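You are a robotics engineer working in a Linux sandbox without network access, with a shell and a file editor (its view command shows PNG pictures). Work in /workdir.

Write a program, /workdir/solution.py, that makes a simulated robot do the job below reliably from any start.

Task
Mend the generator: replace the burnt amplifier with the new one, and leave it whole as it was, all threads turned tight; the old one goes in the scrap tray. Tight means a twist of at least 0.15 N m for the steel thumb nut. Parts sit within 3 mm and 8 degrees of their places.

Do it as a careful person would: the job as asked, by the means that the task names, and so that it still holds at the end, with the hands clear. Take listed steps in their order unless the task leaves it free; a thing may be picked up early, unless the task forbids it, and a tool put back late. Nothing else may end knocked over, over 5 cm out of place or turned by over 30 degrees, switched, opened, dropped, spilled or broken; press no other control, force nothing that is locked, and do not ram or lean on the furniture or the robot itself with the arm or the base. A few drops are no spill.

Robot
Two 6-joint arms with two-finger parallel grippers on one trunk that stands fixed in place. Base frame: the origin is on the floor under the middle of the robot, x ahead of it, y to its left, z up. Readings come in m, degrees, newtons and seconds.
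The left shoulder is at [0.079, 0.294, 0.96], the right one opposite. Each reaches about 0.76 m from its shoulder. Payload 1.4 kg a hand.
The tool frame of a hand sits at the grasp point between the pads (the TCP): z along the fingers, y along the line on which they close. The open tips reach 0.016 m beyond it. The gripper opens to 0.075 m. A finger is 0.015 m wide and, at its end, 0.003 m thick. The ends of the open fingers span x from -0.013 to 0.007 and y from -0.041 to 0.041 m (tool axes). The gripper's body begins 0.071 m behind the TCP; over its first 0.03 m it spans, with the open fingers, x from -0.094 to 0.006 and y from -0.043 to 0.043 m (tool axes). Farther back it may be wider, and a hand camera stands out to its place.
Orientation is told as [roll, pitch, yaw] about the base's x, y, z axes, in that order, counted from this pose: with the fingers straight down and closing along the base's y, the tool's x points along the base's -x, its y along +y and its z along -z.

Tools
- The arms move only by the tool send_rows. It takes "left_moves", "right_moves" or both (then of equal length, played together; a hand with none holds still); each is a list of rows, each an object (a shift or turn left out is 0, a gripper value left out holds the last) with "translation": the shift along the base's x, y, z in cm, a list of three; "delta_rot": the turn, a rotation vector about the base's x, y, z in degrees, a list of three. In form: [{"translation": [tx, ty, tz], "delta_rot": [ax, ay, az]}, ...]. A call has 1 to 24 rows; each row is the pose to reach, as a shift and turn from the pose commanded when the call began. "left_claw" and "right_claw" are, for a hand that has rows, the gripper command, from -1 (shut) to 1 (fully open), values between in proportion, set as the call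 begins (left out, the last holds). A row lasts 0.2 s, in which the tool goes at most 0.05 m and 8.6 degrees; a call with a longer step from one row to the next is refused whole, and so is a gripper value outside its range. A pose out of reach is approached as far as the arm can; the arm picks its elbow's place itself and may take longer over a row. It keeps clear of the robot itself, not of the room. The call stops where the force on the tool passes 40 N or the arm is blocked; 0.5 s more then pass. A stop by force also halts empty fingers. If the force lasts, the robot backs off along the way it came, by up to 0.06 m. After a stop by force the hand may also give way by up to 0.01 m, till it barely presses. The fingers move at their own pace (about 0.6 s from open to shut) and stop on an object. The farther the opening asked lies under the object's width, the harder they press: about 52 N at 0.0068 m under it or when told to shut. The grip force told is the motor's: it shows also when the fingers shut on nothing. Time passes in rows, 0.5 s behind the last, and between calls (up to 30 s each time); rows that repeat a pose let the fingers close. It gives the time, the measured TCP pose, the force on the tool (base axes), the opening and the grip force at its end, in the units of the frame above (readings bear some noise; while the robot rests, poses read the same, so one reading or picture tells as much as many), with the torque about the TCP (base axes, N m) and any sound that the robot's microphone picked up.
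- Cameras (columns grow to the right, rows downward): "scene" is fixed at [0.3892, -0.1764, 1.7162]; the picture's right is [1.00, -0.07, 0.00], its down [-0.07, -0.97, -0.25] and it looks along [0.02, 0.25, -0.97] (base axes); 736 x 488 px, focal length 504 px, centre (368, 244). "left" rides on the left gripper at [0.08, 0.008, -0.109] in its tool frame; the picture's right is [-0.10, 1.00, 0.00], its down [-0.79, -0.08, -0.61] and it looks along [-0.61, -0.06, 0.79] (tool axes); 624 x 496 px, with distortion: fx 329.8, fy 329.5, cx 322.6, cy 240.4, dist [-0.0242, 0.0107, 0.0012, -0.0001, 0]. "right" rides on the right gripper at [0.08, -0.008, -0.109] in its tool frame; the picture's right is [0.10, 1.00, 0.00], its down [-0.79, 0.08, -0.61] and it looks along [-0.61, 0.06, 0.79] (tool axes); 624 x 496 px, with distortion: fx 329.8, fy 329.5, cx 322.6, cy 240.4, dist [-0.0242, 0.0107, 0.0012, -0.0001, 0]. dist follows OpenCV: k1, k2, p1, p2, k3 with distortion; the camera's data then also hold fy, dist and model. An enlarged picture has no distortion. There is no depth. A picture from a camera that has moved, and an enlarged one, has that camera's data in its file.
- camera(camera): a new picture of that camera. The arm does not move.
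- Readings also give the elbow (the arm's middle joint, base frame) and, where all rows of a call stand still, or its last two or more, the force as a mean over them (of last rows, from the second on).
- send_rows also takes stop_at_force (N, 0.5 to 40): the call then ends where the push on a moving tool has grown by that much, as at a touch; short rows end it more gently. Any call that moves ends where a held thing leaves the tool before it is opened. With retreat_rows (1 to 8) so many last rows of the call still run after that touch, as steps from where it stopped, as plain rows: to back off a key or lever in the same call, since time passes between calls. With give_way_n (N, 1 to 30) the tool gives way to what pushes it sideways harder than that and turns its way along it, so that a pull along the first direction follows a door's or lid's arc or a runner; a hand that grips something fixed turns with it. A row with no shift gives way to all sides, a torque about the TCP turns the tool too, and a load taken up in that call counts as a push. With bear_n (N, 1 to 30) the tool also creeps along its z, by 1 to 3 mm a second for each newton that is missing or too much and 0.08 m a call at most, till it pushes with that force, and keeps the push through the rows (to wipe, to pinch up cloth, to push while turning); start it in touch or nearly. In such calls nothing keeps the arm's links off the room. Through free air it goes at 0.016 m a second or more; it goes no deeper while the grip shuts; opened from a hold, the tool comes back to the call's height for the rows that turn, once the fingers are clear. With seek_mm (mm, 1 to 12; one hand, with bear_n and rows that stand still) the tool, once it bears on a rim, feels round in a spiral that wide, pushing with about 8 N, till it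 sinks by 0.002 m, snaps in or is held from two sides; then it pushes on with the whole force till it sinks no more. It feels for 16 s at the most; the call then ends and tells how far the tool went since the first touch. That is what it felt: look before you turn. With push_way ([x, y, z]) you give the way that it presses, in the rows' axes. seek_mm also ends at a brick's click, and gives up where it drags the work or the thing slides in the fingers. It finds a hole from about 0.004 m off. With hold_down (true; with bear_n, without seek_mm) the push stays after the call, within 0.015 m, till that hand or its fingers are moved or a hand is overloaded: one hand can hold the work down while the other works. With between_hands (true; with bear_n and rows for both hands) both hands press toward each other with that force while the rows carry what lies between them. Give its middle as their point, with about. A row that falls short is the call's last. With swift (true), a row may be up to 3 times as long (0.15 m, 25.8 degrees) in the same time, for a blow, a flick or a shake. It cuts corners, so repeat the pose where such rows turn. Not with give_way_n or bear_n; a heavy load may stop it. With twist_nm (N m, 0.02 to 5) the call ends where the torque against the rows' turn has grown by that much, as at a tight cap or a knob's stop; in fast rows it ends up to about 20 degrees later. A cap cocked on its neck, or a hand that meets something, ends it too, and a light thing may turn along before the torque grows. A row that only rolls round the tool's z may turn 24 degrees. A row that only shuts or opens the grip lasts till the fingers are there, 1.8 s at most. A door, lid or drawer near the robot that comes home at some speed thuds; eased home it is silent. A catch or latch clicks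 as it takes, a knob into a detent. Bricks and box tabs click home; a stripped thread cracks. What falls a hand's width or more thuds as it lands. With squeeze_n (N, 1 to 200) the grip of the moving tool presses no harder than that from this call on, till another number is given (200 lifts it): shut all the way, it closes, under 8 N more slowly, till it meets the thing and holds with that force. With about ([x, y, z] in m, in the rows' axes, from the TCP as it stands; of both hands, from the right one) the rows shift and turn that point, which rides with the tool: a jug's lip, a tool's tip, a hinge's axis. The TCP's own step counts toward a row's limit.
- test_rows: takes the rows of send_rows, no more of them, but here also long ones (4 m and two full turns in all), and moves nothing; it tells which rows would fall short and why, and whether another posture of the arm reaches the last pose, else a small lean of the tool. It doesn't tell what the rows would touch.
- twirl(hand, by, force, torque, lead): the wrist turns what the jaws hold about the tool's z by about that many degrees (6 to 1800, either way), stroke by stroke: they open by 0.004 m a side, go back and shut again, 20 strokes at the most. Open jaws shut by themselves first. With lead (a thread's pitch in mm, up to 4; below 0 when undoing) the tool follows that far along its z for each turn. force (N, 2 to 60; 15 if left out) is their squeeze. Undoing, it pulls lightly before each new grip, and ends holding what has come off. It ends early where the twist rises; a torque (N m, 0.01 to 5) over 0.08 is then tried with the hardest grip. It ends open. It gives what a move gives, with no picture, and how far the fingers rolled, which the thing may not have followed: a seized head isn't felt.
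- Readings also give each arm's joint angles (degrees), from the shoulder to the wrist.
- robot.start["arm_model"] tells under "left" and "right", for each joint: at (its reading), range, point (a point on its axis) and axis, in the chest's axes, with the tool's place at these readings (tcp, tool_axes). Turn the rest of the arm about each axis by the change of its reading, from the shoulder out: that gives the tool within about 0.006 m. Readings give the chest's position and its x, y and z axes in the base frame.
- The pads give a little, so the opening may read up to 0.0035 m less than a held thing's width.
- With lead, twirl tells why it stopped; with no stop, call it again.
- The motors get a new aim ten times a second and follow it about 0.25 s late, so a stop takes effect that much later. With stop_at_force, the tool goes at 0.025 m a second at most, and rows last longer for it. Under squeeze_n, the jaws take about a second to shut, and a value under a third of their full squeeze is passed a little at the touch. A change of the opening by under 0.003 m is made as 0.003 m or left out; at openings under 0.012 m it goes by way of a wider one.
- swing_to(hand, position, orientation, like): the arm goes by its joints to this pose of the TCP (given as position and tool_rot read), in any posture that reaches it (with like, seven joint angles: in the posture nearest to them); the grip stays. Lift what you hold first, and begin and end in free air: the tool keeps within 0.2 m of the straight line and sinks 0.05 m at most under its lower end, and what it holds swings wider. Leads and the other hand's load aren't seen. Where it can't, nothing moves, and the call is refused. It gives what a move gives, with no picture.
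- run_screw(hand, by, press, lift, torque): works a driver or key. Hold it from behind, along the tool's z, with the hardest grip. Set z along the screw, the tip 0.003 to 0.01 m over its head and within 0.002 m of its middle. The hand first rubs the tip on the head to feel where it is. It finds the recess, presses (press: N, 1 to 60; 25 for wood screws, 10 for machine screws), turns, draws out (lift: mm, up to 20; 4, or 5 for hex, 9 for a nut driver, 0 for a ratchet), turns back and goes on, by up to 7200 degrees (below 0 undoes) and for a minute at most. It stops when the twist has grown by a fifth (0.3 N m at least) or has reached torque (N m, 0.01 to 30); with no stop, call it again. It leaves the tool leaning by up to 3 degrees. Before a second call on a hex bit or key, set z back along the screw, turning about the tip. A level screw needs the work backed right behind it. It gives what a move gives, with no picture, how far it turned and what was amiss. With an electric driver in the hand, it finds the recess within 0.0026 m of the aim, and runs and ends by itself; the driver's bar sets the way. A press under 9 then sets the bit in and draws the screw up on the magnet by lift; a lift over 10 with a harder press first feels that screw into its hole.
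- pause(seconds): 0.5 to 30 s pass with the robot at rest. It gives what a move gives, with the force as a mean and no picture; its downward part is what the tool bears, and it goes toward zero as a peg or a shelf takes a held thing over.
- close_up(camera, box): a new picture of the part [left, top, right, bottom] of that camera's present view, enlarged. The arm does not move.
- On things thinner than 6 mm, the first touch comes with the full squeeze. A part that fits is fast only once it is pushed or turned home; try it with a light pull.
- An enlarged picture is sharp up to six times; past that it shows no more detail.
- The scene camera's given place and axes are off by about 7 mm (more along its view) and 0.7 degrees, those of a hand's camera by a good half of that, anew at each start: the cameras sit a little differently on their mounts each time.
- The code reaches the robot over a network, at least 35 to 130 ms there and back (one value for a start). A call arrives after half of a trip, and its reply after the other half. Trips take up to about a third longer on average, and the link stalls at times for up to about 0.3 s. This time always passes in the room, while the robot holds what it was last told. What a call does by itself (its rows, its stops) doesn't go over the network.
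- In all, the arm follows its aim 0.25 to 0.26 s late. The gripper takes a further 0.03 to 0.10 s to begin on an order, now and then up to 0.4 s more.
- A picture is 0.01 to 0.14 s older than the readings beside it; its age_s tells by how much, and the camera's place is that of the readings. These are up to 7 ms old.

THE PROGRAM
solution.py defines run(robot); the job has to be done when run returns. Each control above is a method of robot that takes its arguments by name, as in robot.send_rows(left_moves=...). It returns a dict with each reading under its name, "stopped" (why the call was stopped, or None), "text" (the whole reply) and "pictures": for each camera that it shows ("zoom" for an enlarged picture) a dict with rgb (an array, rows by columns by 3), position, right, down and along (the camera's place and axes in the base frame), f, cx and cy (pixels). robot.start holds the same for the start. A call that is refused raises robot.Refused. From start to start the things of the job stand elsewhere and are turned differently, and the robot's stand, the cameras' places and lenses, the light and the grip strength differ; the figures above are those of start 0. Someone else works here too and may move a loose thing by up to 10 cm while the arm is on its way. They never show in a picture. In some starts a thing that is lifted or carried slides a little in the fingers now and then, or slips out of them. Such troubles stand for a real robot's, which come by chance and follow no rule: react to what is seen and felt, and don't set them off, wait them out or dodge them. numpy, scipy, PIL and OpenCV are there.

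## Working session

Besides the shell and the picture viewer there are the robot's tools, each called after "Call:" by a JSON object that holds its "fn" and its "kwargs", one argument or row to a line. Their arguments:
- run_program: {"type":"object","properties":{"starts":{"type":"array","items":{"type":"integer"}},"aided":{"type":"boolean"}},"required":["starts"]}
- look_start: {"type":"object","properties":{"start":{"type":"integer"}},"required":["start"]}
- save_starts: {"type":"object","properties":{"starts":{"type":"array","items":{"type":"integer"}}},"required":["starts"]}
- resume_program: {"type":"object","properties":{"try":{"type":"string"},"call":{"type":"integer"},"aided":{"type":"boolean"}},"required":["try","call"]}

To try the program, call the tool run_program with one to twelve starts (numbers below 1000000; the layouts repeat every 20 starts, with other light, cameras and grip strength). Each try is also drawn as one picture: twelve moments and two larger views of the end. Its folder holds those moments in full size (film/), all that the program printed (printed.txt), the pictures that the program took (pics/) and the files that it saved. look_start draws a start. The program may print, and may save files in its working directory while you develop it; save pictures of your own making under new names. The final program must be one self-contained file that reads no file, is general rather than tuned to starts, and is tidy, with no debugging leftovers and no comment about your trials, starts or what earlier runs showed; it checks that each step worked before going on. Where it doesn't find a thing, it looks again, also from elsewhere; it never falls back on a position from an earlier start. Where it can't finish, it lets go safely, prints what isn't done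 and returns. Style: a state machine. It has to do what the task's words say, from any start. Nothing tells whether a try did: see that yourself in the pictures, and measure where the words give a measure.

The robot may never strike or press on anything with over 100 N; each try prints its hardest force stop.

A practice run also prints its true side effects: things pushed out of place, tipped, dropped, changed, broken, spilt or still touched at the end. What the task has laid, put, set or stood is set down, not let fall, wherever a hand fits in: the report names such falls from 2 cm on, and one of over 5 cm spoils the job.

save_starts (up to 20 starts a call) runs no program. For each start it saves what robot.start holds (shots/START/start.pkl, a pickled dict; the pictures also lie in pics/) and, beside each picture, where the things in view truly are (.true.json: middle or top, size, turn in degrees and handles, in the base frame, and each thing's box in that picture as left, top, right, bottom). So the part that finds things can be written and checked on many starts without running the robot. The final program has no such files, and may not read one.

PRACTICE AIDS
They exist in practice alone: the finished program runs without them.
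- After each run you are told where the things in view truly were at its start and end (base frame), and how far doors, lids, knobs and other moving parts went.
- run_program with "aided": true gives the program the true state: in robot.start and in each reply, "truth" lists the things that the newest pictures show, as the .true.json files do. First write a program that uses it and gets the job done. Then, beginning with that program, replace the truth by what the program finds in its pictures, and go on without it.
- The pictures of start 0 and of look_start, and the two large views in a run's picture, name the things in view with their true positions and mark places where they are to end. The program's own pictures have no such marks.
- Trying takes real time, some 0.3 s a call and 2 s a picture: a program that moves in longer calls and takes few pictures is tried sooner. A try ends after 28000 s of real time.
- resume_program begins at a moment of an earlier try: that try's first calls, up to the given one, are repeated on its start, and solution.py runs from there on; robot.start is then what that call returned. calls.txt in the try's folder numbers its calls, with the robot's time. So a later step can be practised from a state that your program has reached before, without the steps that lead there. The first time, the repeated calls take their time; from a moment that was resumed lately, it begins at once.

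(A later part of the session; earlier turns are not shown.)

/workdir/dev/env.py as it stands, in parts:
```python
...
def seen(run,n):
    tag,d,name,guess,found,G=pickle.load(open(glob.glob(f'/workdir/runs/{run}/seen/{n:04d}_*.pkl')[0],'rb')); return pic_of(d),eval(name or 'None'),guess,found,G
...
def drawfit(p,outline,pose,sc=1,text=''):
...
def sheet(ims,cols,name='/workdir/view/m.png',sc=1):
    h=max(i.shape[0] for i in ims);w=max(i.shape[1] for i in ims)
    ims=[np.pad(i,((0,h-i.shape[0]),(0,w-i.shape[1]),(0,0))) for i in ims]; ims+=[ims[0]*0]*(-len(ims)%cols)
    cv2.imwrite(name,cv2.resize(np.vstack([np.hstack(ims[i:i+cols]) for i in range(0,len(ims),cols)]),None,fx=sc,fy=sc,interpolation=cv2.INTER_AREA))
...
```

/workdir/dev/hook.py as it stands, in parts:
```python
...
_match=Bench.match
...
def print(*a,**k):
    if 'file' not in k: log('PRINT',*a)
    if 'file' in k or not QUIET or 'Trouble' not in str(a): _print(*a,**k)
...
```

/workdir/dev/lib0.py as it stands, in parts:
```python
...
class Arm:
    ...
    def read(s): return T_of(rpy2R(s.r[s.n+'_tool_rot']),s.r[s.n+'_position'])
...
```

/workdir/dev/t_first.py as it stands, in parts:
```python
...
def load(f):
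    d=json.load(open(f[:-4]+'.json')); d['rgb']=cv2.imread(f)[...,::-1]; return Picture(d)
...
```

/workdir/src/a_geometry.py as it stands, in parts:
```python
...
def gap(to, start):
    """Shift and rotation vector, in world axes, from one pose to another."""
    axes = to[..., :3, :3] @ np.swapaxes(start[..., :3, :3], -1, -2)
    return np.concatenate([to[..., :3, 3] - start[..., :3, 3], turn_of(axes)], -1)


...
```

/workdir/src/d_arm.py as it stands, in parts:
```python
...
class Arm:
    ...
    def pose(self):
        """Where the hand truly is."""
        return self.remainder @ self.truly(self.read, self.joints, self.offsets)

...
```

```bash
cd /workdir && cat src/e_bench.py
```

```text
# ------------------------------------------------------------------------------------- bench

@dataclass(eq=False)
class Thing:
    name: str
    make: Kind
    seat: tuple = None          # its place in the generator
    fitted: bool = False
    rise: float = 0.0           # how far a nut is up its thread
    fallen: bool = False        # it left the fingers by itself and has not been set upright since
    attitude: Kind = None       # how it lies then, once that has been seen
    pose: np.ndarray = None     # in the world, while it lies loose
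    grip: np.ndarray = None     # in the tool frame, while it is held

    @property
    def kind(self):
        return self.attitude or self.make


class Generator:
    """The case and whatever is fitted on top of it, as one thing."""

    name, make, fitted, fallen = "generator", OPEN_CASE, False, False

    def __init__(self, cover, knobs, nuts):
        self.cover, self.parts = cover, [cover, *knobs, *nuts]
        self.pose = self.grip = None
        self.home = None        # where it stood before it was drawn near

    def outline(self, eye):
        return np.vstack([outline_at(frame(part.seat + part.rise * UP), part.kind.outline, eye)
                          for part in self.parts if part.fitted])

    @property
    def kind(self):
        if not self.cover.fitted:
            return OPEN_CASE
        patches = [posed(part.kind.patches, frame(part.seat))
                   for part in self.parts if part.fitted and part.kind is not NUT]
        return replace(OPEN_CASE, period=360, outline=self.outline, patches=np.vstack(patches), span=7)


class Bench:
    """What is known of the things on the bench, and the looking that keeps it true."""

    MIDDLE, CELL, CELLS = np.array([400.0, 50.0, 0.0]), 4.0, 130    # of the map of the mat

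    def __init__(self, robot):
        self.robot = robot
        self.arms = [Arm(robot, side) for side in ("left", "right")]
        self.cover = Thing("cover", COVER, COVER_SEAT, True)
        self.knobs = [Thing(f"{name} knob", KNOB, seat, True) for name, seat in zip(("pitch", "volume"), KNOB_SEATS)]
        self.nuts = [Thing(f"{name} nut", NUT, seat, True) for name, seat in zip(("left", "right"), NUT_SEATS)]
        self.burnt = Thing("burnt amplifier", BURNT_AMPLIFIER, AMPLIFIER_SEAT, True)
        self.new = Thing("new amplifier", NEW_AMPLIFIER, AMPLIFIER_SEAT)
        self.tray = Thing("scrap tray", TRAY)
        self.generator = Generator(self.cover, self.knobs, self.nuts)
        self.things = [self.generator, self.cover, *self.knobs, *self.nuts, self.burnt, self.new, self.tray]
        self.cells = self.MIDDLE + grid(self.CELLS, self.CELL)
        self.bare = np.zeros(self.cells.shape[:2], bool)    # where the mat itself was seen
        self.overview = None                                # the last whole picture of the scene
        self.sightings = []                                 # of a fallen thing, as long as they led to nothing
        self.working = None                                 # the arm that is over the bench

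    def seat_of(self, thing):
        return self.generator.pose @ frame(thing.seat)

    def pose_of(self, thing):
        return raised(self.seat_of(thing), thing.rise) if thing.fitted else thing.pose

    def standing(self, but=None):
        """The things that stand on the bench by themselves."""
        return [thing for thing in self.things if thing is not but and thing.pose is not None
                and not thing.fitted and not thing.fallen and thing.grip is None]

    def box_of(self, thing):
        return carry(self.pose_of(thing), box_corners(thing.kind.size))

    def in_tray(self, thing):
        return (abs((invert(self.tray.pose) @ thing.pose)[:2, 3]) < np.array(TRAY.size[:2]) / 2 - 12).all()

    def body(self):
        """The corners of the generator without what stands on it."""
        return carry(self.generator.pose, box_corners((*OPEN_CASE.size[:2], COVER_TOP)))

    def nearest_arm(self, pose):
        return min(self.arms, key=lambda arm: length(pose[:2, 3] - arm.foot))

    # ---- the map of the mat

    def lookup(self, layer, points):
        index = np.round((points - self.MIDDLE)[..., :2] / self.CELL).astype(int) + self.CELLS
        column, row = np.moveaxis(np.clip(index, 0, 2 * self.CELLS), -1, 0)
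        return layer[row, column]

    def footprint(self, pose, size):
        return (abs(carry(invert(pose), self.cells)[..., :2]) < np.array(size[:2]) / 2).all(-1)

    def depth_in(self, layer):
        """For each cell, how far it lies inside the marked ones."""
        return self.CELL * cv2.distanceTransform(layer.astype(np.uint8), cv2.DIST_L2, 5)

    def beyond_mat(self):
        """For each cell, how far it lies outside the mat."""
        mat = np.full(self.bare.shape, not self.bare.any(), np.uint8)
        if self.bare.any():
            cv2.fillConvexPoly(mat, cv2.convexHull(cv2.findNonZero(self.bare.astype(np.uint8))), 1)
        return self.depth_in(mat == 0)

    def relief(self):
        """For each cell, the height of the floor on which a small thing would come to rest."""
        generator, closed = self.generator.pose, self.cover.fitted
        boss = length(self.cells - carry(generator, [(*BOSS, 0)]), axis=-1) < 20
        return np.select([boss & closed, self.footprint(generator, np.subtract(OPEN_CASE.size, 8))],
                         [BOSS_TOP, COVER_TOP if closed else CASE_FLOOR])

    def tint(self, picture):
        """For each cell, how its colour differs from that of the mat; NaN where the picture does not tell."""
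        colours = picture.squarely(self.cells)
        mat = self.bare | self.footprint(self.generator.pose, (260, 200))
        sample = colours[mat & ~self.footprint(self.generator.pose, OPEN_CASE.size) & np.isfinite(colours[..., 0])]
        return colours - (np.median(sample, 0) if len(sample) > 100 else np.nan)

    def chart(self, picture):
        """Adds to the map what has the colour of the mat round the generator and hangs together with it."""
        tint = self.tint(picture)
        alike = smoothed((np.ptp(tint, axis=-1) < 0.13) & (abs(tint.mean(-1)) < 0.55), cv2.MORPH_OPEN)
        near = self.footprint(self.generator.pose, np.add(OPEN_CASE.size, 16))
        labels = cv2.connectedComponents((alike | self.bare | near).astype(np.uint8))[1]
        self.bare = smoothed(labels == labels[near][0], cv2.MORPH_CLOSE)

    def vacant(self, arm, place, size):
        """Looks whether a place is still bare, and strikes from the map what has been put there or near it."""
        tint = self.tint(self.view(arm).without(map(self.box_of, self.standing())))
        foreign = smoothed(np.ptp(tint, axis=-1) > 0.22, cv2.MORPH_OPEN) & self.bare
        self.bare &= ~(foreign & self.footprint(place, np.add(size, 90)))
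        return not (foreign & self.footprint(place, np.add(size, 30))).any()

    # ---- points of view

    def scene(self, around=None):
        """A picture from the fixed camera; with points of the world, an enlarged one of these."""
        if around is None:
            self.overview = Picture(self.robot.camera(camera="scene")["pictures"]["scene"])
            return self.overview
        box = self.overview.box_round(around, 12)
        return Picture(self.robot.close_up(camera="scene", box=box)["pictures"]["zoom"])

    def view(self, arm, around=None):
        picture = arm.picture(around)
        if arm.held is not None:
            picture.hide(carry(arm.pose @ arm.held.grip, box_corners(arm.held.kind.size)))
        return picture

    def enlarged(self, look, pose, size):
        """An enlarged picture of a box; without the generator where that may stand in front of it."""
        picture = look(carry(pose, box_corners(size)))
        if self.generator.pose is None or pose[2, 3] > 15:
            return picture
        places = carry(invert(self.generator.pose), [pose[:3, 3], picture.pose[:3, 3]])[:, :2]
        thing, eye = np.trunc(np.clip(2 * places / OPEN_CASE.size[:2], -1, 1))
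        return picture.without([self.body()]) if thing.any() and (thing * eye < 1).all() else picture

    def vantage(self, arm, point, height, swing=0.0):
        """A pose of the hand from which its camera looks outwards at a point, leaning if that is far."""
        lean, shift = np.array(list(product((0, 12, 24, 36), (0, 25, 50, *range(-40, -281, -40)))), float).T
        back = 10 + height * np.tan(np.radians(lean)) - np.minimum(shift, 0)
        place = np.outer(np.maximum(shift, 0), (1, 0, 0)) + point * (1, 1, 0) + height * UP
        poses = (level(place, arm.bearing(point)) @ frame(np.outer(back, (-1, 0, 0)), turn(np.outer(lean, (0, -1, 0))))
                 @ hand_down((0, 0, 0), swing))
        return poses[np.argmin(lean + 0.6 * abs(shift) + 50 * np.maximum(4 - arm.reach(poses)[0], 0))]

    def lookouts(self, arm):
        """Poses from which an arm sees the bench: from close to its foot, then all round the generator."""
        side = np.sign(arm.foot[1])
        poses = [level((*arm.foot, 0), -bearing * side) @ hand_down((210, 0, 200)) for bearing in (50, 0)]
        if self.generator.pose is not None:
            poses += [self.vantage(arm, self.generator.pose[:3, 3], 170, swing) for swing in (0, -55, 55, -100, 100)]
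        return poses

    def views(self):
        """Ways to look over the whole bench, one camera after the other; and the leeway that each needs."""
        yield self.scene, 2
        for arm in sorted(self.arms, key=lambda arm: -arm.looks):
            for pose in self.lookouts(arm):
                self.employ(arm)
                with suppress(Trouble):
                    arm.travel(pose, opening=70)
                yield partial(self.view, arm), 2 if arm.looks else 7
            self.rest(arm)
            yield self.scene, 2

    def rest(self, arm):
        """Takes an arm back and to its own side, out of the way."""
        side = np.sign(arm.foot[1])
        pose = hand_down((*(arm.foot + (130, 150 * side)), 205), 49 * side)
        if length(arm.pose[:3, 3] - pose[:3, 3]) > 50:
            arm.travel(pose)

    def employ(self, arm):
        """Makes room for an arm."""
        for other in self.arms:
            if other is not arm:
                self.rest(other)
        self.working = arm

    def calibrate(self, arm):
        """Pins down an arm's offsets by three views of the generator."""
        for height, swing in ((150, 0), (130, 45), (130, -45), (115, 0), (170, 25), (170, -25)):
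            if arm.looks < 3:
                self.employ(arm)
                with suppress(Trouble):
                    arm.travel(self.vantage(arm, self.generator.pose[:3, 3], height, swing), opening=70)
                    self.chart(self.sight(arm))
        if arm.looks < 3:
            raise Trouble(f"the {arm.side} camera gets no clear view of the generator")

    # ---- the generator, which also tells each arm where its hand is

    def sight(self, arm, disturbed=False):
        """Looks at the generator from the hand. That corrects the hand's pose, or else, where the
        generator may have moved or plainly has, the generator's."""
        generator, kind = self.generator, self.generator.kind
        picture = self.view(arm)
        found = fit(picture, kind.outline, generator.pose, 5, [3, 3, 3, 1, 1, 1])
        if arm.looks < 2 or disturbed or not found.good:
            found = self.match(picture, kind, generator.pose, [15, 15, 15, 5, 5, 5], 140, range(-45, 46, 3))
        if not found.good:
            raise Trouble("the generator is not in view")
        surprise = gap(found.pose, generator.pose)
        if arm.looks >= 3 and (disturbed or length(surprise[:2]) > 5 or abs(surprise[5]) > 1.5):
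            generator.pose = on_mat(found.pose)
        correction = generator.pose @ invert(found.pose)
        arm.learn(correction @ arm.pose)
        picture.pose = correction @ picture.pose
        return picture

    # ---- loose, fitted and held things

    def match(self, picture, kind, guess, doubt, radius=0, yaws=(0,)):
        """The best fit of a thing from a guess; with a radius, also from searches round the guess,
        there and nearer to and farther from the camera."""
        doubt = np.multiply(doubt, (1, 1, 1, 1, 1, 1 if kind.period else 0.001))
        sight, fits = picture.pose[:3, 3] - guess[:3, 3], []
        for nearer in (None, 0, -1, 1, -2, 2) if radius else (None,):
            start = guess
            if nearer is not None:
                plane = frame(nearer * doubt[2] * sight / length(sight)) @ guess
                start = next(search(picture, kind, plane, radius, yaws))[1]
            fits += [fit(picture, kind.outline, start @ level((x, y, 0), yaw), kind.reach, doubt, kind.rough)
                     for x, y, yaw in kind.aliases]
            best = max(fits, key=lambda found: found.merit)
            if best.good and best.matched > 0.85:
                break
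        return best

    def measure(self, look, thing, guess, leeway=1.0, evidence=0.15):
        """Takes the exact pose of a loose thing from an enlarged picture, if it is near the guess.

        Gives the share of its edges that match; it was found if that is over its kind's likeness.
        """
        kind = thing.kind
        picture = self.enlarged(look, guess, np.add(kind.size, (16, 16, 0)))
        found = self.match(picture, kind, guess, leeway * np.array([5, 5, 3, .7, .7, 6]), 8, range(-9, 10, 3))
        matched = found.matched * (found.matched * found.seen > evidence)
        if matched > kind.likeness:
            thing.pose = found.pose if thing.fallen else level(found.pose[:3, 3], yaw_of(found.pose))
        return matched

    def suspects(self, kind, floors, radius):
        """The likeliest poses for a thing, the best first.

        A floor is a picture, a pose in whose plane it is searched, and a map of what speaks against each place.
        """
        yaws = np.arange(-kind.period / 2, kind.period / 2, 6)
        searches = [search(picture, kind, around, radius, yaws, partial(self.lookup, handicap))
                    for picture, around, handicap in floors]
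        return [guess for score, guess in islice(merge(*searches, key=lambda result: -result[0]), 5) if score > 0.22]

    def detect(self, look, picture, thing, around, radius, leeway=1.0):
        """Searches a picture for a thing that stands upright, and checks the likeliest places enlarged."""
        others = [other for other in self.standing(but=thing) if (thing, other) != (self.burnt, self.tray)]
        floor = picture.without(map(self.box_of, others)), around, self.beyond_mat() > 30
        return any(self.measure(look, thing, guess, leeway, 0.4) > thing.kind.likeness
                   for guess in self.suspects(thing.kind, [floor], radius))

    def find(self, thing):
        around = level(self.MIDDLE, 0 if thing.pose is None else yaw_of(thing.pose))
        if not any(self.detect(look, look(), thing, around, 400, leeway) for look, leeway in self.views()):
            raise Trouble(f"the {thing.name} is nowhere to be seen")

    def inspect(self, arm, thing):
        """Measures a loose thing from above; it may have been moved since it was last seen."""
        for swing in (0, 50):
            height = (85 if thing.kind.size[0] < 50 else 125) + swing
            arm.travel(self.vantage(arm, thing.pose[:3, 3], height, swing), opening=70)
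            if self.detect(partial(self.view, arm), self.view(arm), thing, on_mat(thing.pose), 140):
                return
        if thing.kind.attitudes:
            thing.fallen = True
        else:
            self.find(thing)
        raise Trouble(f"the {thing.name} was not where it had been")

    def offset_of(self, arm, thing):
        """How far a part in the generator is from its seat; None if it is not seen there."""
        seat = self.pose_of(thing)
        picture = self.view(arm, carry(seat, box_corners(np.add(thing.kind.size, (12, 12, 0)))))
        found = self.match(picture, thing.kind, seat, [.5, .5, 4, 1, 1, 1])
        return gap(found.pose, seat) if found.good else None

    def regard(self, arm):
        """Measures how the held thing sits in the fingers."""
        kind, guess = arm.held.kind, arm.pose @ arm.held.grip
        picture = arm.picture(carry(guess, box_corners(np.add(kind.size, (12, 12, 0)))))
        doubt = [3, 3, 3, 2, 2, 2]
        found = self.match(picture, kind, guess, doubt)
        if not found.good:
            found = self.match(picture, kind, guess, np.multiply(doubt, (3, 3, 1, 3, 3, 3)), 15)
        if found.good:
            arm.held.grip = invert(arm.pose) @ found.pose
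        return found.good

    # ---- things that fell

    def recognise(self, picture, kinds, guess):
        """The best fit, and its kind, for a thing that lies in an unknown way near the guess."""
        fits, doubt, relief = [], [10, 10, 6, 8, 8, 10], self.relief()

        def rank(pair):
            found, kind = pair
            afloat = (found.pose - resting(found.pose, kind.size))[2, 3] - self.lookup(relief, found.pose[:3, 3])
            return lean_of(found.pose) / 600 + min(abs(afloat) / 150, 0.1) - found.certainty

        for kind, slanting in product(kinds, (False, True)):
            starts = [slide(picture, kind, frame(guess[:3, 3]) @ pose)
                      for pose in kind.postures() if (lean_of(pose) > 1) == slanting]
            starts.sort(key=lambda start: -start[0])
            fits += [(self.match(picture, kind, pose, doubt), kind) for _, pose in starts[:4]]
        for (found, kind), way in product(sorted(fits, key=rank)[:2], range(0, 360, 90)):
            fits.append((self.match(picture, kind, found.pose @ frame(3.5 * turn(way * UP)[0]), doubt), kind))
        return min(fits, key=rank)

    def spot(self, look, thing, radius):
        """Searches a view for a thing that fell, and takes the most certain sighting if it is good enough.

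        It is less likely where the mat never was bare, and where an unsure sighting has led to nothing.
        """
        kinds, relief, beyond = thing.make.attitudes, self.relief(), self.beyond_mat()
        small = [other for other in self.things if other is not thing and other.kind.size[0] < 50
                 and (other in self.standing() or other.fitted and other in self.generator.parts)]
        picture = look().without(map(self.box_of, small))
        handicap = 0.15 * ~(self.bare | self.footprint(self.tray.pose, (66, 56)) | (beyond > 0)) + (beyond > 90)
        beside = picture.without([self.body()])
        if thing is self.cover:
            relief, beside, handicap = COVER_TOP * (relief > 0), picture, beyond > 90
        floors = [(picture if z else beside, raised(on_mat(thing.pose), z), 2 * handicap + (relief != z))
                  for z in np.unique(relief)]
        best, tried = (0.13, None, None), []
        for guess in chain(*zip_longest(*(self.suspects(kind, floors, radius) for kind in kinds))):
            if guess is None or close_to(guess, tried):
                continue
            tried.append(guess)
            zoom = self.enlarged(look, guess, np.add(thing.make.size, (24, 24, 6)))
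            found, kind = self.recognise(zoom, kinds, guess)
            margin = found.certainty - kind.likeness - self.lookup(handicap, found.pose[:3, 3])
            margin -= 0.08 * (margin < 0.3) * close_to(found.pose, self.sightings)
            margin -= close_to(found.pose, map(self.pose_of, small))
            best = max(best, (margin, found.pose, kind), key=lambda sighting: sighting[0])
            if margin > 0.3:
                break
        if best[1] is not None:
            _, pose, thing.attitude = best
            thing.pose = max(pose, resting(pose, thing.kind.size), key=lambda each: each[2, 3])
        return best[1] is not None

    def seek(self, thing):
        """Finds a thing that fell, and how it lies: from close by where it was lost or is seen from afar."""
        views, height = self.views(), 115 if thing.make.size[0] < 50 else 155
        while True:
            for swing in (0, 50, -50):
                arm, aim = self.nearest_arm(thing.pose), thing.pose[:3, 3]
                self.employ(arm)
                with suppress(Trouble):
                    arm.travel(self.vantage(arm, aim, height + abs(swing), swing), opening=70)
                    if thing is not self.cover and length(aim[:2] - self.generator.pose[:2, 3]) < 110:
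                        self.sight(arm)
                seen = self.spot(partial(self.view, arm), thing, 160)
                if seen and (swing or length(thing.pose[:2, 3] - aim[:2]) < 70):
                    self.sightings.append(thing.pose)
                    return
            if not any(self.spot(look, thing, 400) for look, _ in views):
                raise Trouble(f"the {thing.name} is nowhere to be seen")
```

```bash
cd /workdir && cat src/g_hands.py
```

```text
# ------------------------------------------------------------------------------------ skills

class Hands:
    """What the arms do with things. Each skill checks its outcome and raises Trouble if it failed."""

    TIGHT = 0.27                # N m
    WEIGHT = 13.0               # N, of the generator
    MOST_STROKES = 24
    SQUEEZE = 28                # N: the pads slip on a nut before the whole generator turns
    TRIALS = [(0, 0), (0, 0), (0, -1), (0, 1), (0, 0), (1, 0), (-1, 0), (0, 0)]     # aims, in units of the play
    SLIDE = 0.7                 # a part that the soft arm presses down slides outwards by about this

    def __init__(self, bench):
        self.bench, self.planner = bench, Planner(bench)

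    # ---- taking and laying

    def approach(self, arm, thing, grasp):
        """Brings the open fingers round a thing, looking once more on the way and, if it stands, at the end."""
        bench, likeness = self.bench, thing.kind.likeness if lean_of(grasp) < 12 else 0.25

        def look():
            if thing.fitted or thing is bench.generator:
                bench.sight(arm)
            elif bench.measure(partial(bench.view, arm), thing, thing.pose, 1 + 2 * thing.fallen) < likeness:
                raise Trouble(f"the {thing.name} has been moved")
            return bench.pose_of(thing) @ grasp

        arm.travel(raised(bench.pose_of(thing) @ grasp, 24), True, thing.kind.opening)
        goal = look()
        if length((goal - arm.pose)[:2, 3]) > 20:
            raise Trouble(f"the {thing.name} has been moved")
        if length((goal - arm.pose)[:2, 3]) > 3:
            arm.settle(raised(goal, 22), 2)
        arm.settle(goal, 1.5)
        if not thing.fallen:
            goal = look()
        miss = length((goal - arm.pose)[:3, 3])
        if miss > 6:
            raise Trouble(f"the fingers did not get round the {thing.name}")
        if miss > 2:
            arm.settle(goal, 1.5)

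    def shut_on(self, arm, thing, hold, squeeze=200):
        grip = invert(hold)
        grip[::2, 3] = (invert(arm.pose) @ self.bench.pose_of(thing))[::2, 3]
        arm.grip(0, squeeze)
        arm.held, thing.grip = thing, grip
        if not arm.holding:
            raise Trouble(f"the fingers missed the {thing.name}")

    def let_go(self, arm):
        thing, arm.held = arm.held, None
        thing.grip = None
        arm.grip(thing.kind.opening)

    def check_hold(self, arm):
        if not arm.holding:
            raise Trouble(f"the {arm.held.name} slipped out of the fingers")

    def take(self, thing, onward=None):
        """Picks a thing up, or pulls it out of its seat; gives the arm that holds it."""
        arm = self.planner.taking(thing, self.bench.arms, onward)[0]
        self.bench.employ(arm)
        if not thing.fitted and not thing.fallen:
            self.bench.inspect(arm, thing)
        _, hold, grasp = self.planner.taking(thing, [arm], onward)
        self.planner.failed.append(self.bench.pose_of(thing) @ grasp)
        self.approach(arm, thing, grasp)
        self.shut_on(arm, thing, hold)
        self.planner.failed.clear()
        if thing.fitted:
            self.pull_out(arm)
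        return arm

    def pull_out(self, arm):
        thing, start = arm.held, arm.pose
        if thing.kind.snaps:
            arm.go(start, 5, -8)            # without shaking, which could snap it home for good
            arm.ease(start, 5, -12)
        if arm.pose[2, 3] < start[2, 3] + thing.kind.entry + 5:
            arm.ease(raised(start, thing.kind.entry + 10), 3, -1)
        self.check_hold(arm)
        if arm.pose[2, 3] < start[2, 3] + thing.kind.entry:
            raise Trouble(f"the {thing.name} does not come off")
        thing.fitted, thing.rise = False, 0.0

    def lay(self, arm, place):
        """Sets the held thing down gently."""
        thing = arm.held
        arm.travel(raised(place, 14 + 14 * (thing is self.bench.burnt)) @ invert(thing.grip))
        self.check_hold(arm)
        self.bench.regard(arm)
        goal = place @ invert(thing.grip)
        arm.ease(goal, 4, 2)
        self.check_hold(arm)
        if arm.pose[2, 3] > goal[2, 3] + 7 + lean_of(goal) / 8:
            self.bench.bare &= ~self.bench.footprint(place, thing.kind.size)
            raise Trouble(f"something is in the way of the {thing.name}")
        thing.pose = on_mat(arm.pose @ thing.grip)
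        self.let_go(arm)
        arm.go(raised(goal, 30), 15)

    def clear_place(self, arm, thing, grasp, onward=()):
        """A place on the mat for a thing, checked from above: something may have been put there meanwhile."""
        for _ in range(3):
            place = self.planner.parking(arm, thing, grasp, onward)
            arm.travel(aloft(place @ grasp))
            if self.bench.vacant(arm, place, thing.kind.size):
                break
        return place

    def park(self, arm, onward=()):
        self.lay(arm, self.clear_place(arm, arm.held, invert(arm.held.grip), onward))

    def fetch(self, thing, goals, seated):
        """Gets a thing into a hand that can set it at one of the goals, if need be by way of the
        mat; gives the arm and that goal."""
        planner, holds = self.planner, grasps(thing.kind)[0]
        onward = {arm: planner.setting(arm, thing, holds, goals, seated).min(1) for arm in self.bench.arms}
        ways = [(arm, holds[k], costs[k]) for arm, costs in onward.items()
                for k in costs.argsort()[:5] if costs[k] < planner.NEVER]
        if not ways:
            raise Trouble(f"no hand reaches the place for the {thing.name}")
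        for by_relay in min(cost for *_, cost in ways) + planner.RELAY * np.array([1, 3, 9]):
            capped = {arm: np.minimum(costs, by_relay) for arm, costs in onward.items()}
            if thing is self.bench.cover:
                self.rehearse(thing, capped)
            arm = self.take(thing, capped)
            costs = planner.setting(arm, thing, invert(thing.grip)[None], goals, seated)[0]
            if costs.min() < by_relay + 10:
                return arm, goals[0][costs.argmin()]
            self.park(arm, ways)
        raise Trouble(f"the {thing.name} cannot be held as needed")

    # ---- fitting

    def rehearse(self, thing, onward):
        """Looks at the generator from where the hand will be when the part that it holds hides it."""
        arm, hold, _ = self.planner.taking(thing, self.bench.arms, onward)
        pose = raised(self.bench.seat_of(thing), thing.kind.entry + 5) @ hold
        if arm.reach(pose)[0] > 1:
            self.bench.employ(arm)
            arm.travel(pose, True, thing.kind.opening)
            self.bench.sight(arm)

    def insert(self, thing):
        """Fetches a part and slides it onto its studs or into its sockets; gives the arm, which still holds it."""
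        bench, kind = self.bench, thing.kind
        arm, seat = self.fetch(thing, self.planner.seats(thing), seated=True)
        seat = invert(bench.generator.pose) @ seat

        def hand_at(height, offset=(0, 0)):
            return bench.generator.pose @ frame((*offset, height)) @ seat @ invert(thing.grip)

        def part_at(hand):
            return (invert(bench.generator.pose) @ hand @ thing.grip)[:3, 3] - thing.seat

        def look():
            if thing is not bench.cover:
                bench.sight(arm)

        def line_up(aim, dip):
            """Hovers where the dip takes the part to the aim; gives where it will land."""
            for _ in range(4):
                arm.ease(moved(hand_at(kind.entry, aim), 3.5 * dip / dip[2]))
                look()
                now, later = part_at(arm.pose), part_at(moved(arm.pose, dip))
                landing = (now + (now[2] - kind.entry) / (now[2] - later[2]) * (later - now))[:2]
                if length(landing - aim) < 0.7 * kind.play and 0.5 < now[2] - kind.entry < 7:
                    break
            return landing

        arm.travel(hand_at(kind.entry + 10), calm=True)
        outwards = arm.bearing(arm.pose[:3, 3]) - yaw_of(bench.generator.pose)
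        slide = self.SLIDE * turn(outwards * UP)[:2, 0]
        for trial, spot in enumerate(kind.play * np.array(self.TRIALS)):
            self.check_hold(arm)
            look()
            bench.regard(arm)
            dip = arm.shoulder_stroke()
            landing = line_up(spot - slide, dip)
            arm.heard.clear()
            arm.send(moved(arm.command, np.outer((.5, 1, 1.5, 1.5, 2, 2.5, 2.5), dip)))
            arm.ease(hand_at(kind.entry - kind.lead - 3, spot), 2, min(kind.push, 5))
            self.check_hold(arm)
            look()
            place = part_at(arm.pose)
            sunk = kind.entry - place[2] + 0.1 * trial > kind.lead
            if sunk and length(place[:2]) < 4 and self.push_home(arm, hand_at(kind.rest)):
                return arm
            slide += np.clip(place[:2] - landing - slide, -2, 2) / 2
            arm.ease(hand_at(kind.entry + 8), 4, -1)
        raise Trouble(f"the {thing.name} does not go in")

    def push_home(self, arm, goal):
        """Pushes the held part down, a push fit harder and harder; tells whether it went home."""
        thing = arm.held
        thing.fitted, thing.rise = True, thing.kind.rest
        for more in (0, 6, 12):
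            arm.ease(goal, 4, thing.kind.push + more)
            self.check_hold(arm)
            if "snap" in arm.heard or not thing.kind.snaps:
                break
        else:
            thing.fitted = False
        arm.ease(arm.pose, 8, 0)
        return thing.fitted

    def leave(self, arm):
        """Lets go of a part in the generator and sees that it is at home."""
        thing = arm.held
        self.let_go(arm)
        arm.go(raised(arm.pose, 30), 15)
        self.bench.sight(arm)
        offset = self.bench.offset_of(arm, thing)
        if offset is None or length(offset[:3]) > 2:
            raise Trouble(f"the {thing.name} is not at home")

    def fit_part(self, thing):
        self.leave(self.insert(thing))

    # ---- the nuts

    def over(self, nut, yaw):
        return hand_down(carry(self.bench.pose_of(nut), [NUT.hold])[0] + UP, yaw)

    def regrip(self, arm, nut, yaw, squeeze):
        """Opens, turns the hand back to the start of a stroke, and shuts on the nut again."""
        arm.held = nut.grip = None
        start = self.over(nut, yaw)
        by = (arm.posture(start)[0][5] - arm.joints[5]) * np.sign(arm.axes[5, 2])
        rows = list(arm.aim(arm.rolling(raised(self.over(nut, yaw - by), 5), by, 22)))
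        arm.send([arm.command] * 3 + rows + arm.ending(arm.aim(start), True), NUT.opening, swift=True, squeeze_n=200)
        self.bench.sight(arm)
        if length((self.over(nut, yaw) - arm.pose)[:3, 3]) > 2.2:
            arm.settle(self.over(nut, yaw), 1.8)
        self.shut_on(arm, nut, hand_down(NUT.hold), squeeze)

    def stroke(self, arm, nut, by, step, force, **stop):
        """Turns a nut by the wrist, bearing on it with a force; tells whether the twist ended that."""
        wrist = arm.joints[5]
        poses = arm.rolling(self.over(nut, yaw_of(arm.pose)), by, step, by / 360 * THREAD_PITCH)
        stopped = arm.send(list(arm.aim(poses[[*range(len(poses)), -1]], force)), swift=True, **stop)
        self.check_hold(arm)
        turned = np.sign(by) * abs(arm.joints[5] - wrist)
        nut.rise = float(np.clip(nut.rise + turned / 360 * THREAD_PITCH, 0, THREAD_LENGTH))
        return stopped

    def come_to(self, nut, side):
        """Takes hold of a nut at one end of the wrist's sweep; gives the arm and both ends."""
        bench = self.bench
        arm = bench.nearest_arm(bench.generator.pose)
        bench.employ(arm)
        ends = self.planner.stroke_range(arm, self.over(nut, 0)[:3, 3])
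        self.approach(arm, nut, invert(bench.pose_of(nut)) @ self.over(nut, ends[side]))
        self.shut_on(arm, nut, hand_down(NUT.hold), self.SQUEEZE)
        return arm, *ends

    def unscrew(self, nut):
        """Turns a nut off its stud; near the end of the thread, a light pull after each stroke tells if it is free."""
        arm, low, high = self.come_to(nut, 0)
        for _ in range(self.MOST_STROKES):
            if nut.rise < THREAD_LENGTH - 1:
                self.stroke(arm, nut, high - low, 22, 0)
            else:
                self.stroke(arm, nut, high - low, 18, 0, twist_nm=0.15)
                if arm.ease(raised(arm.pose, 6), 3, -3)[2] < 1:
                    self.pull_out(arm)
                    arm.grip(0)
                    return arm
            self.regrip(arm, nut, low, self.SQUEEZE)
        raise Trouble(f"the {nut.name} does not come off")

    def screw_down(self, nut):
        """Turns a nut that sits on its stud until it is tight."""
        arm, low, high = self.come_to(nut, 1)
        for _ in range(self.MOST_STROKES):
            if nut.rise > 1.5:
                self.stroke(arm, nut, low - high, 22, 4 * (nut.rise > THREAD_LENGTH - 1))
            elif self.stroke(arm, nut, low - high, 18, 1, twist_nm=0.1):
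                nut.rise = 0.0
                self.regrip(arm, nut, (low + high) / 2 + 45, 200)
                if self.stroke(arm, nut, -90, 3, 1, twist_nm=self.TIGHT) and self.resists(arm, nut):
                    return self.leave(arm)
            self.regrip(arm, nut, high, self.SQUEEZE)
        raise Trouble(f"the {nut.name} does not get tight")

    def resists(self, arm, nut):
        """Whether a nut stands a twist well above the least that counts as tight."""
        return self.stroke(arm, nut, -12, 2, 1, twist_nm=0.75 * self.TIGHT)

    # ---- the generator as a whole

    def shift_generator(self, goal):
        """Skims the closed generator over the mat by its speaker; what it falls short by is added to the next aim."""
        bench, generator, aim = self.bench, self.bench.generator, goal
        for within in (8, 8, 12, 16, 20):
            miss = gap(goal, generator.pose)
            if length(miss[:2]) < within and abs(miss[5]) < within / 2:
                return
            arm, hold, grasp = self.planner.taking(generator, [bench.nearest_arm(generator.pose)])
            bench.employ(arm)
            self.approach(arm, generator, grasp)
            self.shut_on(arm, generator, hold)
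            if generator.home is None:
                generator.home = generator.pose
            arm.ease(raised(arm.pose, 8), 4, -self.WEIGHT)
            end = aim @ invert(generator.grip)
            end = frame(arm.ease(raised(end, 8), 6, -self.WEIGHT) * (1, 1, 0)) @ end
            arm.ease(raised(end, -4), 3, -self.WEIGHT)
            arm.ease(arm.pose, 4, 0)
            self.check_hold(arm)
            self.release_generator(arm)
            aim = moved(aim, np.clip(gap(goal, generator.pose), -10, 10))
        raise Trouble("the generator does not get to its place")

    def release_generator(self, arm):
        generator = self.bench.generator
        generator.pose = on_mat(arm.pose @ generator.grip)
        self.let_go(arm)
        arm.go(raised(arm.pose, 40), 15)
        self.bench.sight(arm, disturbed=True)

    # ---- after trouble

    def free(self, arm):
        """Empties a hand, and notes where a thing that slipped out of it has to be looked for."""
        bench, thing = self.bench, arm.held
        if thing is bench.generator:
            self.release_generator(arm)
        elif arm.holding and not thing.fitted:
            self.park(arm)
        else:
            slipped = not arm.holding
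            thing.pose = on_mat(arm.pose @ thing.grip)
            thing.fallen = not thing.fitted
            self.let_go(arm)
            if slipped and thing.fitted and thing is not bench.cover:
                arm.go(raised(arm.pose, 30), 15)
                bench.sight(arm)
                thing.fitted = bench.offset_of(arm, thing) is not None
                thing.fallen = not thing.fitted

    def rescue(self, thing):
        """Finds a thing that fell and stands it in a clear place, by quarter turns if it has toppled."""
        bench, planner = self.bench, self.planner
        for round_ in range(7):
            bench.seek(thing)
            upright = not thing.kind.tilt and lean_of(thing.pose) < 20 and thing.pose[2, 3] < 7
            clear = round_ > 0 or planner.elbow_room(thing, thing.pose) > 12
            if upright and clear or thing is bench.burnt and bench.in_tray(thing):
                thing.pose, thing.fallen, thing.attitude = on_mat(thing.pose), False, None
                return
            try:
                planner.taking(thing, bench.arms)
            except Trouble:
                thing.attitude = thing.kind.crosswise or thing.kind
            if thing.kind.tilt:
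                holds = grasps(thing.kind)[0]
                onward = np.where(tips_over(thing.kind, holds), 2 * (42 - lean_of(holds)), 3 * planner.RELAY)
                arm = self.take(thing, dict.fromkeys(bench.arms, onward))
                self.lay(arm, planner.tipping(arm, thing))
            else:
                self.park(self.take(thing))
            bench.sightings.clear()
        raise Trouble(f"the {thing.name} does not stand up")
```

```bash
cd /workdir && cat src/h_job.py
```

```text
# --------------------------------------------------------------------------------------- job

class State(Enum):
    SURVEY = "find the things"
    DRAW_NEAR = "bring the generator within reach"
    PULL_KNOBS = "pull off the knobs"
    UNDO_NUTS = "undo the nuts"
    LIFT_COVER = "lift off the cover"
    SCRAP_AMPLIFIER = "lay the burnt amplifier in the scrap tray"
    FIT_AMPLIFIER = "plug in the new amplifier"
    FIT_COVER = "put the cover on"
    TIGHTEN_NUTS = "turn the nuts on tight"
    FIT_KNOBS = "push the knobs on"
    PUT_BACK = "put the generator back in its place"
    DONE = "done"


class Job:
    """The state machine. The method of each state does what is left of its step and gives the next state."""

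    ATTEMPTS = 8

    def __init__(self, robot):
        self.robot = robot
        self.bench = Bench(robot)
        self.hands = Hands(self.bench)
        self.state = State.SURVEY
        self.failures = Counter()
        self.finished = set()           # nuts and knobs that are back for good

    def run(self):
        while self.state is not State.DONE and self.failures[self.state] < self.ATTEMPTS:
            try:
                self.recover()
                self.state = getattr(self, self.state.name.lower())()
            except (Trouble, self.robot.Refused) as trouble:
                print(f"Trouble in '{self.state.value}': {trouble}.")
                self.failures[self.state] += 1
        self.withdraw()

    def recover(self):
        """Empties the hands and clears up what fell, so that every state begins alike."""
        for arm in self.bench.arms:
            if arm.held is not None:
                self.hands.free(arm)
        for thing in self.bench.things:
            if thing.fallen:
                self.hands.rescue(thing)

    def withdraw(self):
        """Lets go, takes the arms away and tells what is left undone."""
        for arm, _ in product(self.bench.arms, range(3)):
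            with suppress(Trouble, self.robot.Refused):
                if arm.held is not None:
                    self.hands.free(arm)
                self.bench.rest(arm)
        left = [state.value for state in list(State)[list(State).index(self.state):-1]]
        print(f"Not done: {'; '.join(left)}." if left else "The generator is mended.")

    def survey(self):
        bench = self.bench
        if bench.generator.pose is None:
            bench.find(bench.generator)
        bench.generator.pose = on_mat(bench.generator.pose)
        arm = bench.nearest_arm(bench.generator.pose)
        for each in sorted(bench.arms, key=lambda each: each is arm):
            bench.calibrate(each)
        bench.employ(arm)
        for pose in bench.lookouts(arm)[4::-1]:
            with suppress(Trouble):
                arm.travel(pose)
            picture = bench.view(arm)
            for thing in (bench.tray, bench.new):
                if thing.pose is None:
                    bench.detect(partial(bench.view, arm), picture, thing, level(bench.MIDDLE), 400, 2)
            bench.chart(picture.without(map(bench.box_of, bench.standing())))
        for thing in (bench.tray, bench.new):
            if thing.pose is None:
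                bench.find(thing)
        return State.DRAW_NEAR

    def draw_near(self):
        generator = self.bench.generator
        goal = self.hands.planner.workplace(self.bench.nearest_arm(generator.pose))
        if goal is not generator.pose:
            self.hands.shift_generator(goal)
        return State.PULL_KNOBS

    def pull_knobs(self):
        for knob in self.bench.knobs:
            if knob.fitted:
                self.hands.park(self.hands.take(knob))
        return State.UNDO_NUTS

    def undo_nuts(self):
        for nut in self.bench.nuts:
            if nut.fitted:
                self.hands.park(self.hands.unscrew(nut))
        return State.LIFT_COVER

    def lift_cover(self):
        hands, cover = self.hands, self.bench.cover
        if cover.fitted:
            arm, hold, _ = hands.planner.taking(cover, self.bench.arms)
            self.bench.employ(arm)
            hands.clear_place(arm, cover, hold)         # once it is held, the cover hides its place
            hands.park(hands.take(cover))
        return State.SCRAP_AMPLIFIER

    def scrap_amplifier(self):
        if not self.scrapped():
            self.hands.lay(*self.hands.fetch(self.bench.burnt, self.hands.planner.tray_places(), seated=False))
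            if not self.scrapped():
                raise Trouble("the burnt amplifier is not in the scrap tray")
        return State.FIT_AMPLIFIER

    def scrapped(self):
        """Looks at the tray, and tells whether the burnt amplifier lies in it."""
        bench, burnt, tray = self.bench, self.bench.burnt, self.bench.tray
        arm = bench.nearest_arm(tray.pose)
        bench.employ(arm)
        bench.inspect(arm, tray)
        if burnt.fitted:
            return False
        bench.detect(partial(bench.view, arm), bench.view(arm), burnt, raised(on_mat(tray.pose), TRAY_FLOOR), 30)
        return bench.in_tray(burnt)

    def fit_amplifier(self):
        self.hands.fit_part(self.bench.new)
        return State.FIT_COVER

    def fit_cover(self):
        self.hands.fit_part(self.bench.cover)
        return State.TIGHTEN_NUTS

    def tighten_nuts(self):
        for nut in self.bench.nuts:
            if not nut.fitted:
                self.hands.fit_part(nut)
            if nut not in self.finished:
                self.hands.screw_down(nut)
                self.finished.add(nut)
        return State.FIT_KNOBS

    def fit_knobs(self):
        for knob in self.bench.knobs:
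            if knob not in self.finished:
                self.hands.fit_part(knob)
                self.finished.add(knob)
        return State.PUT_BACK

    def put_back(self):
        if self.bench.generator.home is not None:
            self.hands.shift_generator(self.bench.generator.home)
        return State.DONE


def run(robot):
    Job(robot).run()
```

```bash
cd /workdir && cat dev/env.py dev/pics.py dev/lg.sh && grep -n "scrap tray" runs/044_start103/log.txt | head -20; ls runs/044_start103/seen | head -100 | tr '\n' ' '
```

```text
import glob
for f in sorted(glob.glob('/workdir/src/[a-z]_*.py')): exec(compile(open(f).read(),f,'exec'))
import pickle,os,sys,time
np.set_printoptions(precision=1,suppress=True,linewidth=220)
def pic_of(d):
    p=Picture.__new__(Picture); p.__dict__.update(d); p.image=p.image.astype(np.float32); return p
def seen(run,n):
    tag,d,name,guess,found,G=pickle.load(open(glob.glob(f'/workdir/runs/{run}/seen/{n:04d}_*.pkl')[0],'rb')); return pic_of(d),eval(name or 'None'),guess,found,G
class In(pickle.Unpickler):
    def persistent_load(s,k): return None if k=='ROBOT' else eval(k)
def ck(run,n=None):
    n=n if n is not None else max(int(f.split('_')[-1][:-4]) for f in glob.glob(f'/workdir/runs/{run}/ck_*.pkl'))
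    J=In(open(f'/workdir/runs/{run}/ck_{n}.pkl','rb')).load()[1]
    for t in J.bench.things:
        if 'kind' in t.__dict__: t.make=t.__dict__.pop('kind')
    J.bench.__dict__.setdefault('sightings',[]); J.hands.planner.__dict__.setdefault('failed',[])
    return J
def drawfit(p,outline,pose,sc=1,text=''):
    im=np.clip((p.image[...,::-1]/255)**.7*255,0,255).astype(np.uint8).copy(); im[p.hidden>0]//=2
    im=cv2.resize(im,None,fx=sc,fy=sc)
    if outline is not None:
      e=outline(carry(invert(pose),p.pose[None,:3,3])[0]); g=max(1,.25*p.focal[0]/length(p.pose[:3,3]-pose[:3,3]))
      m,a,f=trace_edges(p,pose,e,2*g); px=p.pixels(carry(pose,e[:,:3])); r=((px-m)*a).sum(1)
      for u,ok,rr in zip(px,f,r):
        if abs(u).max()<3000: cv2.circle(im,tuple(np.round(((u+.5)*sc-.5)*16).astype(int)),24,(0,255,0) if ok and abs(rr)<g else (0,0,255),-1,cv2.LINE_AA,4)
    cv2.putText(im,text,(4,20),0,.7,(0,255,255),2,cv2.LINE_AA)
    return im
def sheet(ims,cols,name='/workdir/view/m.png',sc=1):
    h=max(i.shape[0] for i in ims);w=max(i.shape[1] for i in ims)
    ims=[np.pad(i,((0,h-i.shape[0]),(0,w-i.shape[1]),(0,0))) for i in ims]; ims+=[ims[0]*0]*(-len(ims)%cols)
    cv2.imwrite(name,cv2.resize(np.vstack([np.hstack(ims[i:i+cols]) for i in range(0,len(ims),cols)]),None,fx=sc,fy=sc,interpolation=cv2.INTER_AREA))
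def rectified(p,ref,z,half=30,s=8):
    g=(np.arange(int(2*half*s))+.5)/s-half
    P=np.stack(np.broadcast_arrays(g[None,:],-g[:,None],float(z)),-1)
    im=np.clip((p.colours(p.pixels(carry(ref,P)))[...,::-1]/255)**.6*255,0,255).astype(np.uint8).copy()
    for k in range(-int(half//5)*5,int(half)+1,5):
        q=int((k+half)*s); im[q-1:q,::6]=(0,255,255); im[::6,q-1:q]=(0,255,255)
    return im
def drawmap(b,text=''):
    im=np.repeat((60+120*b.bare)[...,None],3,2).astype(np.uint8)
    for t in b.standing(): im[b.footprint(t.pose,t.kind.size)]=(0,0,255) if t is b.new else (0,160,255) if t is b.tray else (200,160,0)
    im=cv2.resize(im[::-1],None,fx=1.6,fy=1.6,interpolation=cv2.INTER_NEAREST); cv2.putText(im,text,(4,20),0,.7,(0,255,255),2); return im
import sys,glob,cv2,numpy as np
run=sys.argv[1]; want=list(map(int,sys.argv[2:]))
calls=[int(l.split()[0]) for l in open(f'/workdir/runs/{run}/calls.txt') if l.split()[-1] in('camera','close_up')]
files=[f for f in sorted(glob.glob(f'/workdir/runs/{run}/pics/*.png'),key=lambda f:int(f.split('/')[-1].split('_')[0])) if not f.split('/')[-1].startswith('000')]
print(len(calls),len(files)); m=dict(zip(calls,files)); ims=[]
for w in want:
    c=min(calls,key=lambda c:abs(c-w)); im=cv2.resize(cv2.imread(m[c]),(520,413)); cv2.putText(im,str(c),(4,22),0,.8,(0,255,255),2); ims.append(im)
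ims+=[ims[0]*0]*(-len(ims)%3)
cv2.imwrite('/workdir/view/m.png',np.vstack([np.hstack(ims[i:i+3]) for i in range(0,len(ims),3)]))
#!/bin/sh
# lg.sh RUN from to [regex to drop]
awk -v a=$2 -v b=$3 '{n=substr($1,2)+0; if (n>=a && n<=b) print}' /workdir/runs/$1/log.txt | grep -Ev "${4:-recognise}" | sed -E 's/^#([0-9]+) +[0-9]+s +/\1 /' | cut -c1-${5:-170}
11:#20     36s measure: scrap tray True m=1.00 s=0.99 G[253.9  42.3  -0.1   0.2   0.2   0.5] d[-12.6  -3.2  -0.1]
61:#204   478s inspect L scrap tray
62:#207   482s  measure: scrap tray True m=0.95 s=1.00 G[297.8  49.7  -2.6  -0.2  -1.5  -1.8] d[-11.   -0.6  -2.6]
81:#234   537s inspect L scrap tray
82:#237   539s  measure: scrap tray True m=0.96 s=1.00 G[334.   54.4  -8.6   1.1   0.6  89. ] d[ 1.3 -7.2 -8.6]
84:#239   539s PRINT Trouble in 'lay the burnt amplifier in the scrap tray': the burnt amplifier is not in the scrap tray.
86:#240   546s inspect R scrap tray
87:#243   551s  measure: scrap tray True m=1.00 s=1.00 G[286.8  48.9  -2.3  -0.1  -0.3  -0.7] d[-13.1  -3.   -2.3]
0002_match.pkl 0003_match.pkl 0006_chart.pkl 0006_match.pkl 0008_chart.pkl 0008_match.pkl 0010_chart.pkl 0013_chart.pkl 0013_match.pkl 0015_chart.pkl 0015_match.pkl 0017_chart.pkl 0020_match.pkl 0021_chart.pkl 0021_match.pkl 0023_chart.pkl 0025_chart.pkl 0027_chart.pkl 0029_chart.pkl 0043_match.pkl 0054_match.pkl 0070_match.pkl 0126_match.pkl 0185_match.pkl 0201_match.pkl 0207_match.pkl 0218_match.pkl 0224_match.pkl 0226_match.pkl 0228_match.pkl 0231_match.pkl 0237_match.pkl 0239_match.pkl 0243_match.pkl 0245_match.pkl 0246_match.pkl 0247_match.pkl 0248_match.pkl 0249_match.pkl 0253_match.pkl 0255_match.pkl 0258_match.pkl 0263_match.pkl 0277_match.pkl 0290_match.pkl 0293_match.pkl 0295_match.pkl 0298_match.pkl 0301_match.pkl 0310_match.pkl 0313_match.pkl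 0315_match.pkl 0317_match.pkl 0321_match.pkl 0336_match.pkl 0395_match.pkl 0398_match.pkl 0400_match.pkl 0402_match.pkl 0407_match.pkl 0422_match.pkl 0480_match.pkl 0483_match.pkl 0485_match.pkl 0489_match.pkl 0493_match.pkl 0509_match.pkl 0512_match.pkl 0514_match.pkl 0516_match.pkl 0521_match.pkl 0535_match.pkl 0550_match.pkl 0563_match.pkl 0575_match.pkl 
```

```bash
cd /workdir && cat > /tmp/t1.py <<'E'
exec(open('/workdir/dev/env.py').read())
import re
# all tray matches over the recent runs
rows=[]
for d in sorted(glob.glob('/workdir/runs/04[0-4]_start*')):
    for f in sorted(glob.glob(d+'/seen/*_match.pkl')):
        n=int(os.path.basename(f)[:4])
        if n>330: continue
        tag,dd,name,guess,found,G=pickle.load(open(f,'rb'))
        if name=='TRAY': rows.append((os.path.basename(d),n))
pickle.dump(rows,open('/tmp/trays.pkl','wb')); print(len(rows))
ims=[]
for run,n in [('044_start103',207),('044_start103',237),('044_start103',243)]:
    p,k,g,f,G=seen(run,n); ims.append(drawfit(p,k.outline,f,1,f'{n}'))
    print(gap(f,g), p.pose[:3,3]-f[:3,3])
sheet(ims,3,sc=.85)
E
python3 /tmp/t1.py
```

```text
62
[-11.   -0.6  -2.6  -1.2  -0.9  -1.5] [-210.2  113.5  171.9]
[ 1.3 -7.2 -8.6  1.2 -0.3 90.8] [-235.   121.1  170.6]
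[-13.1  -3.   -2.3  -0.3  -0.2   0.3] [-210.4 -139.9  171.4]
```

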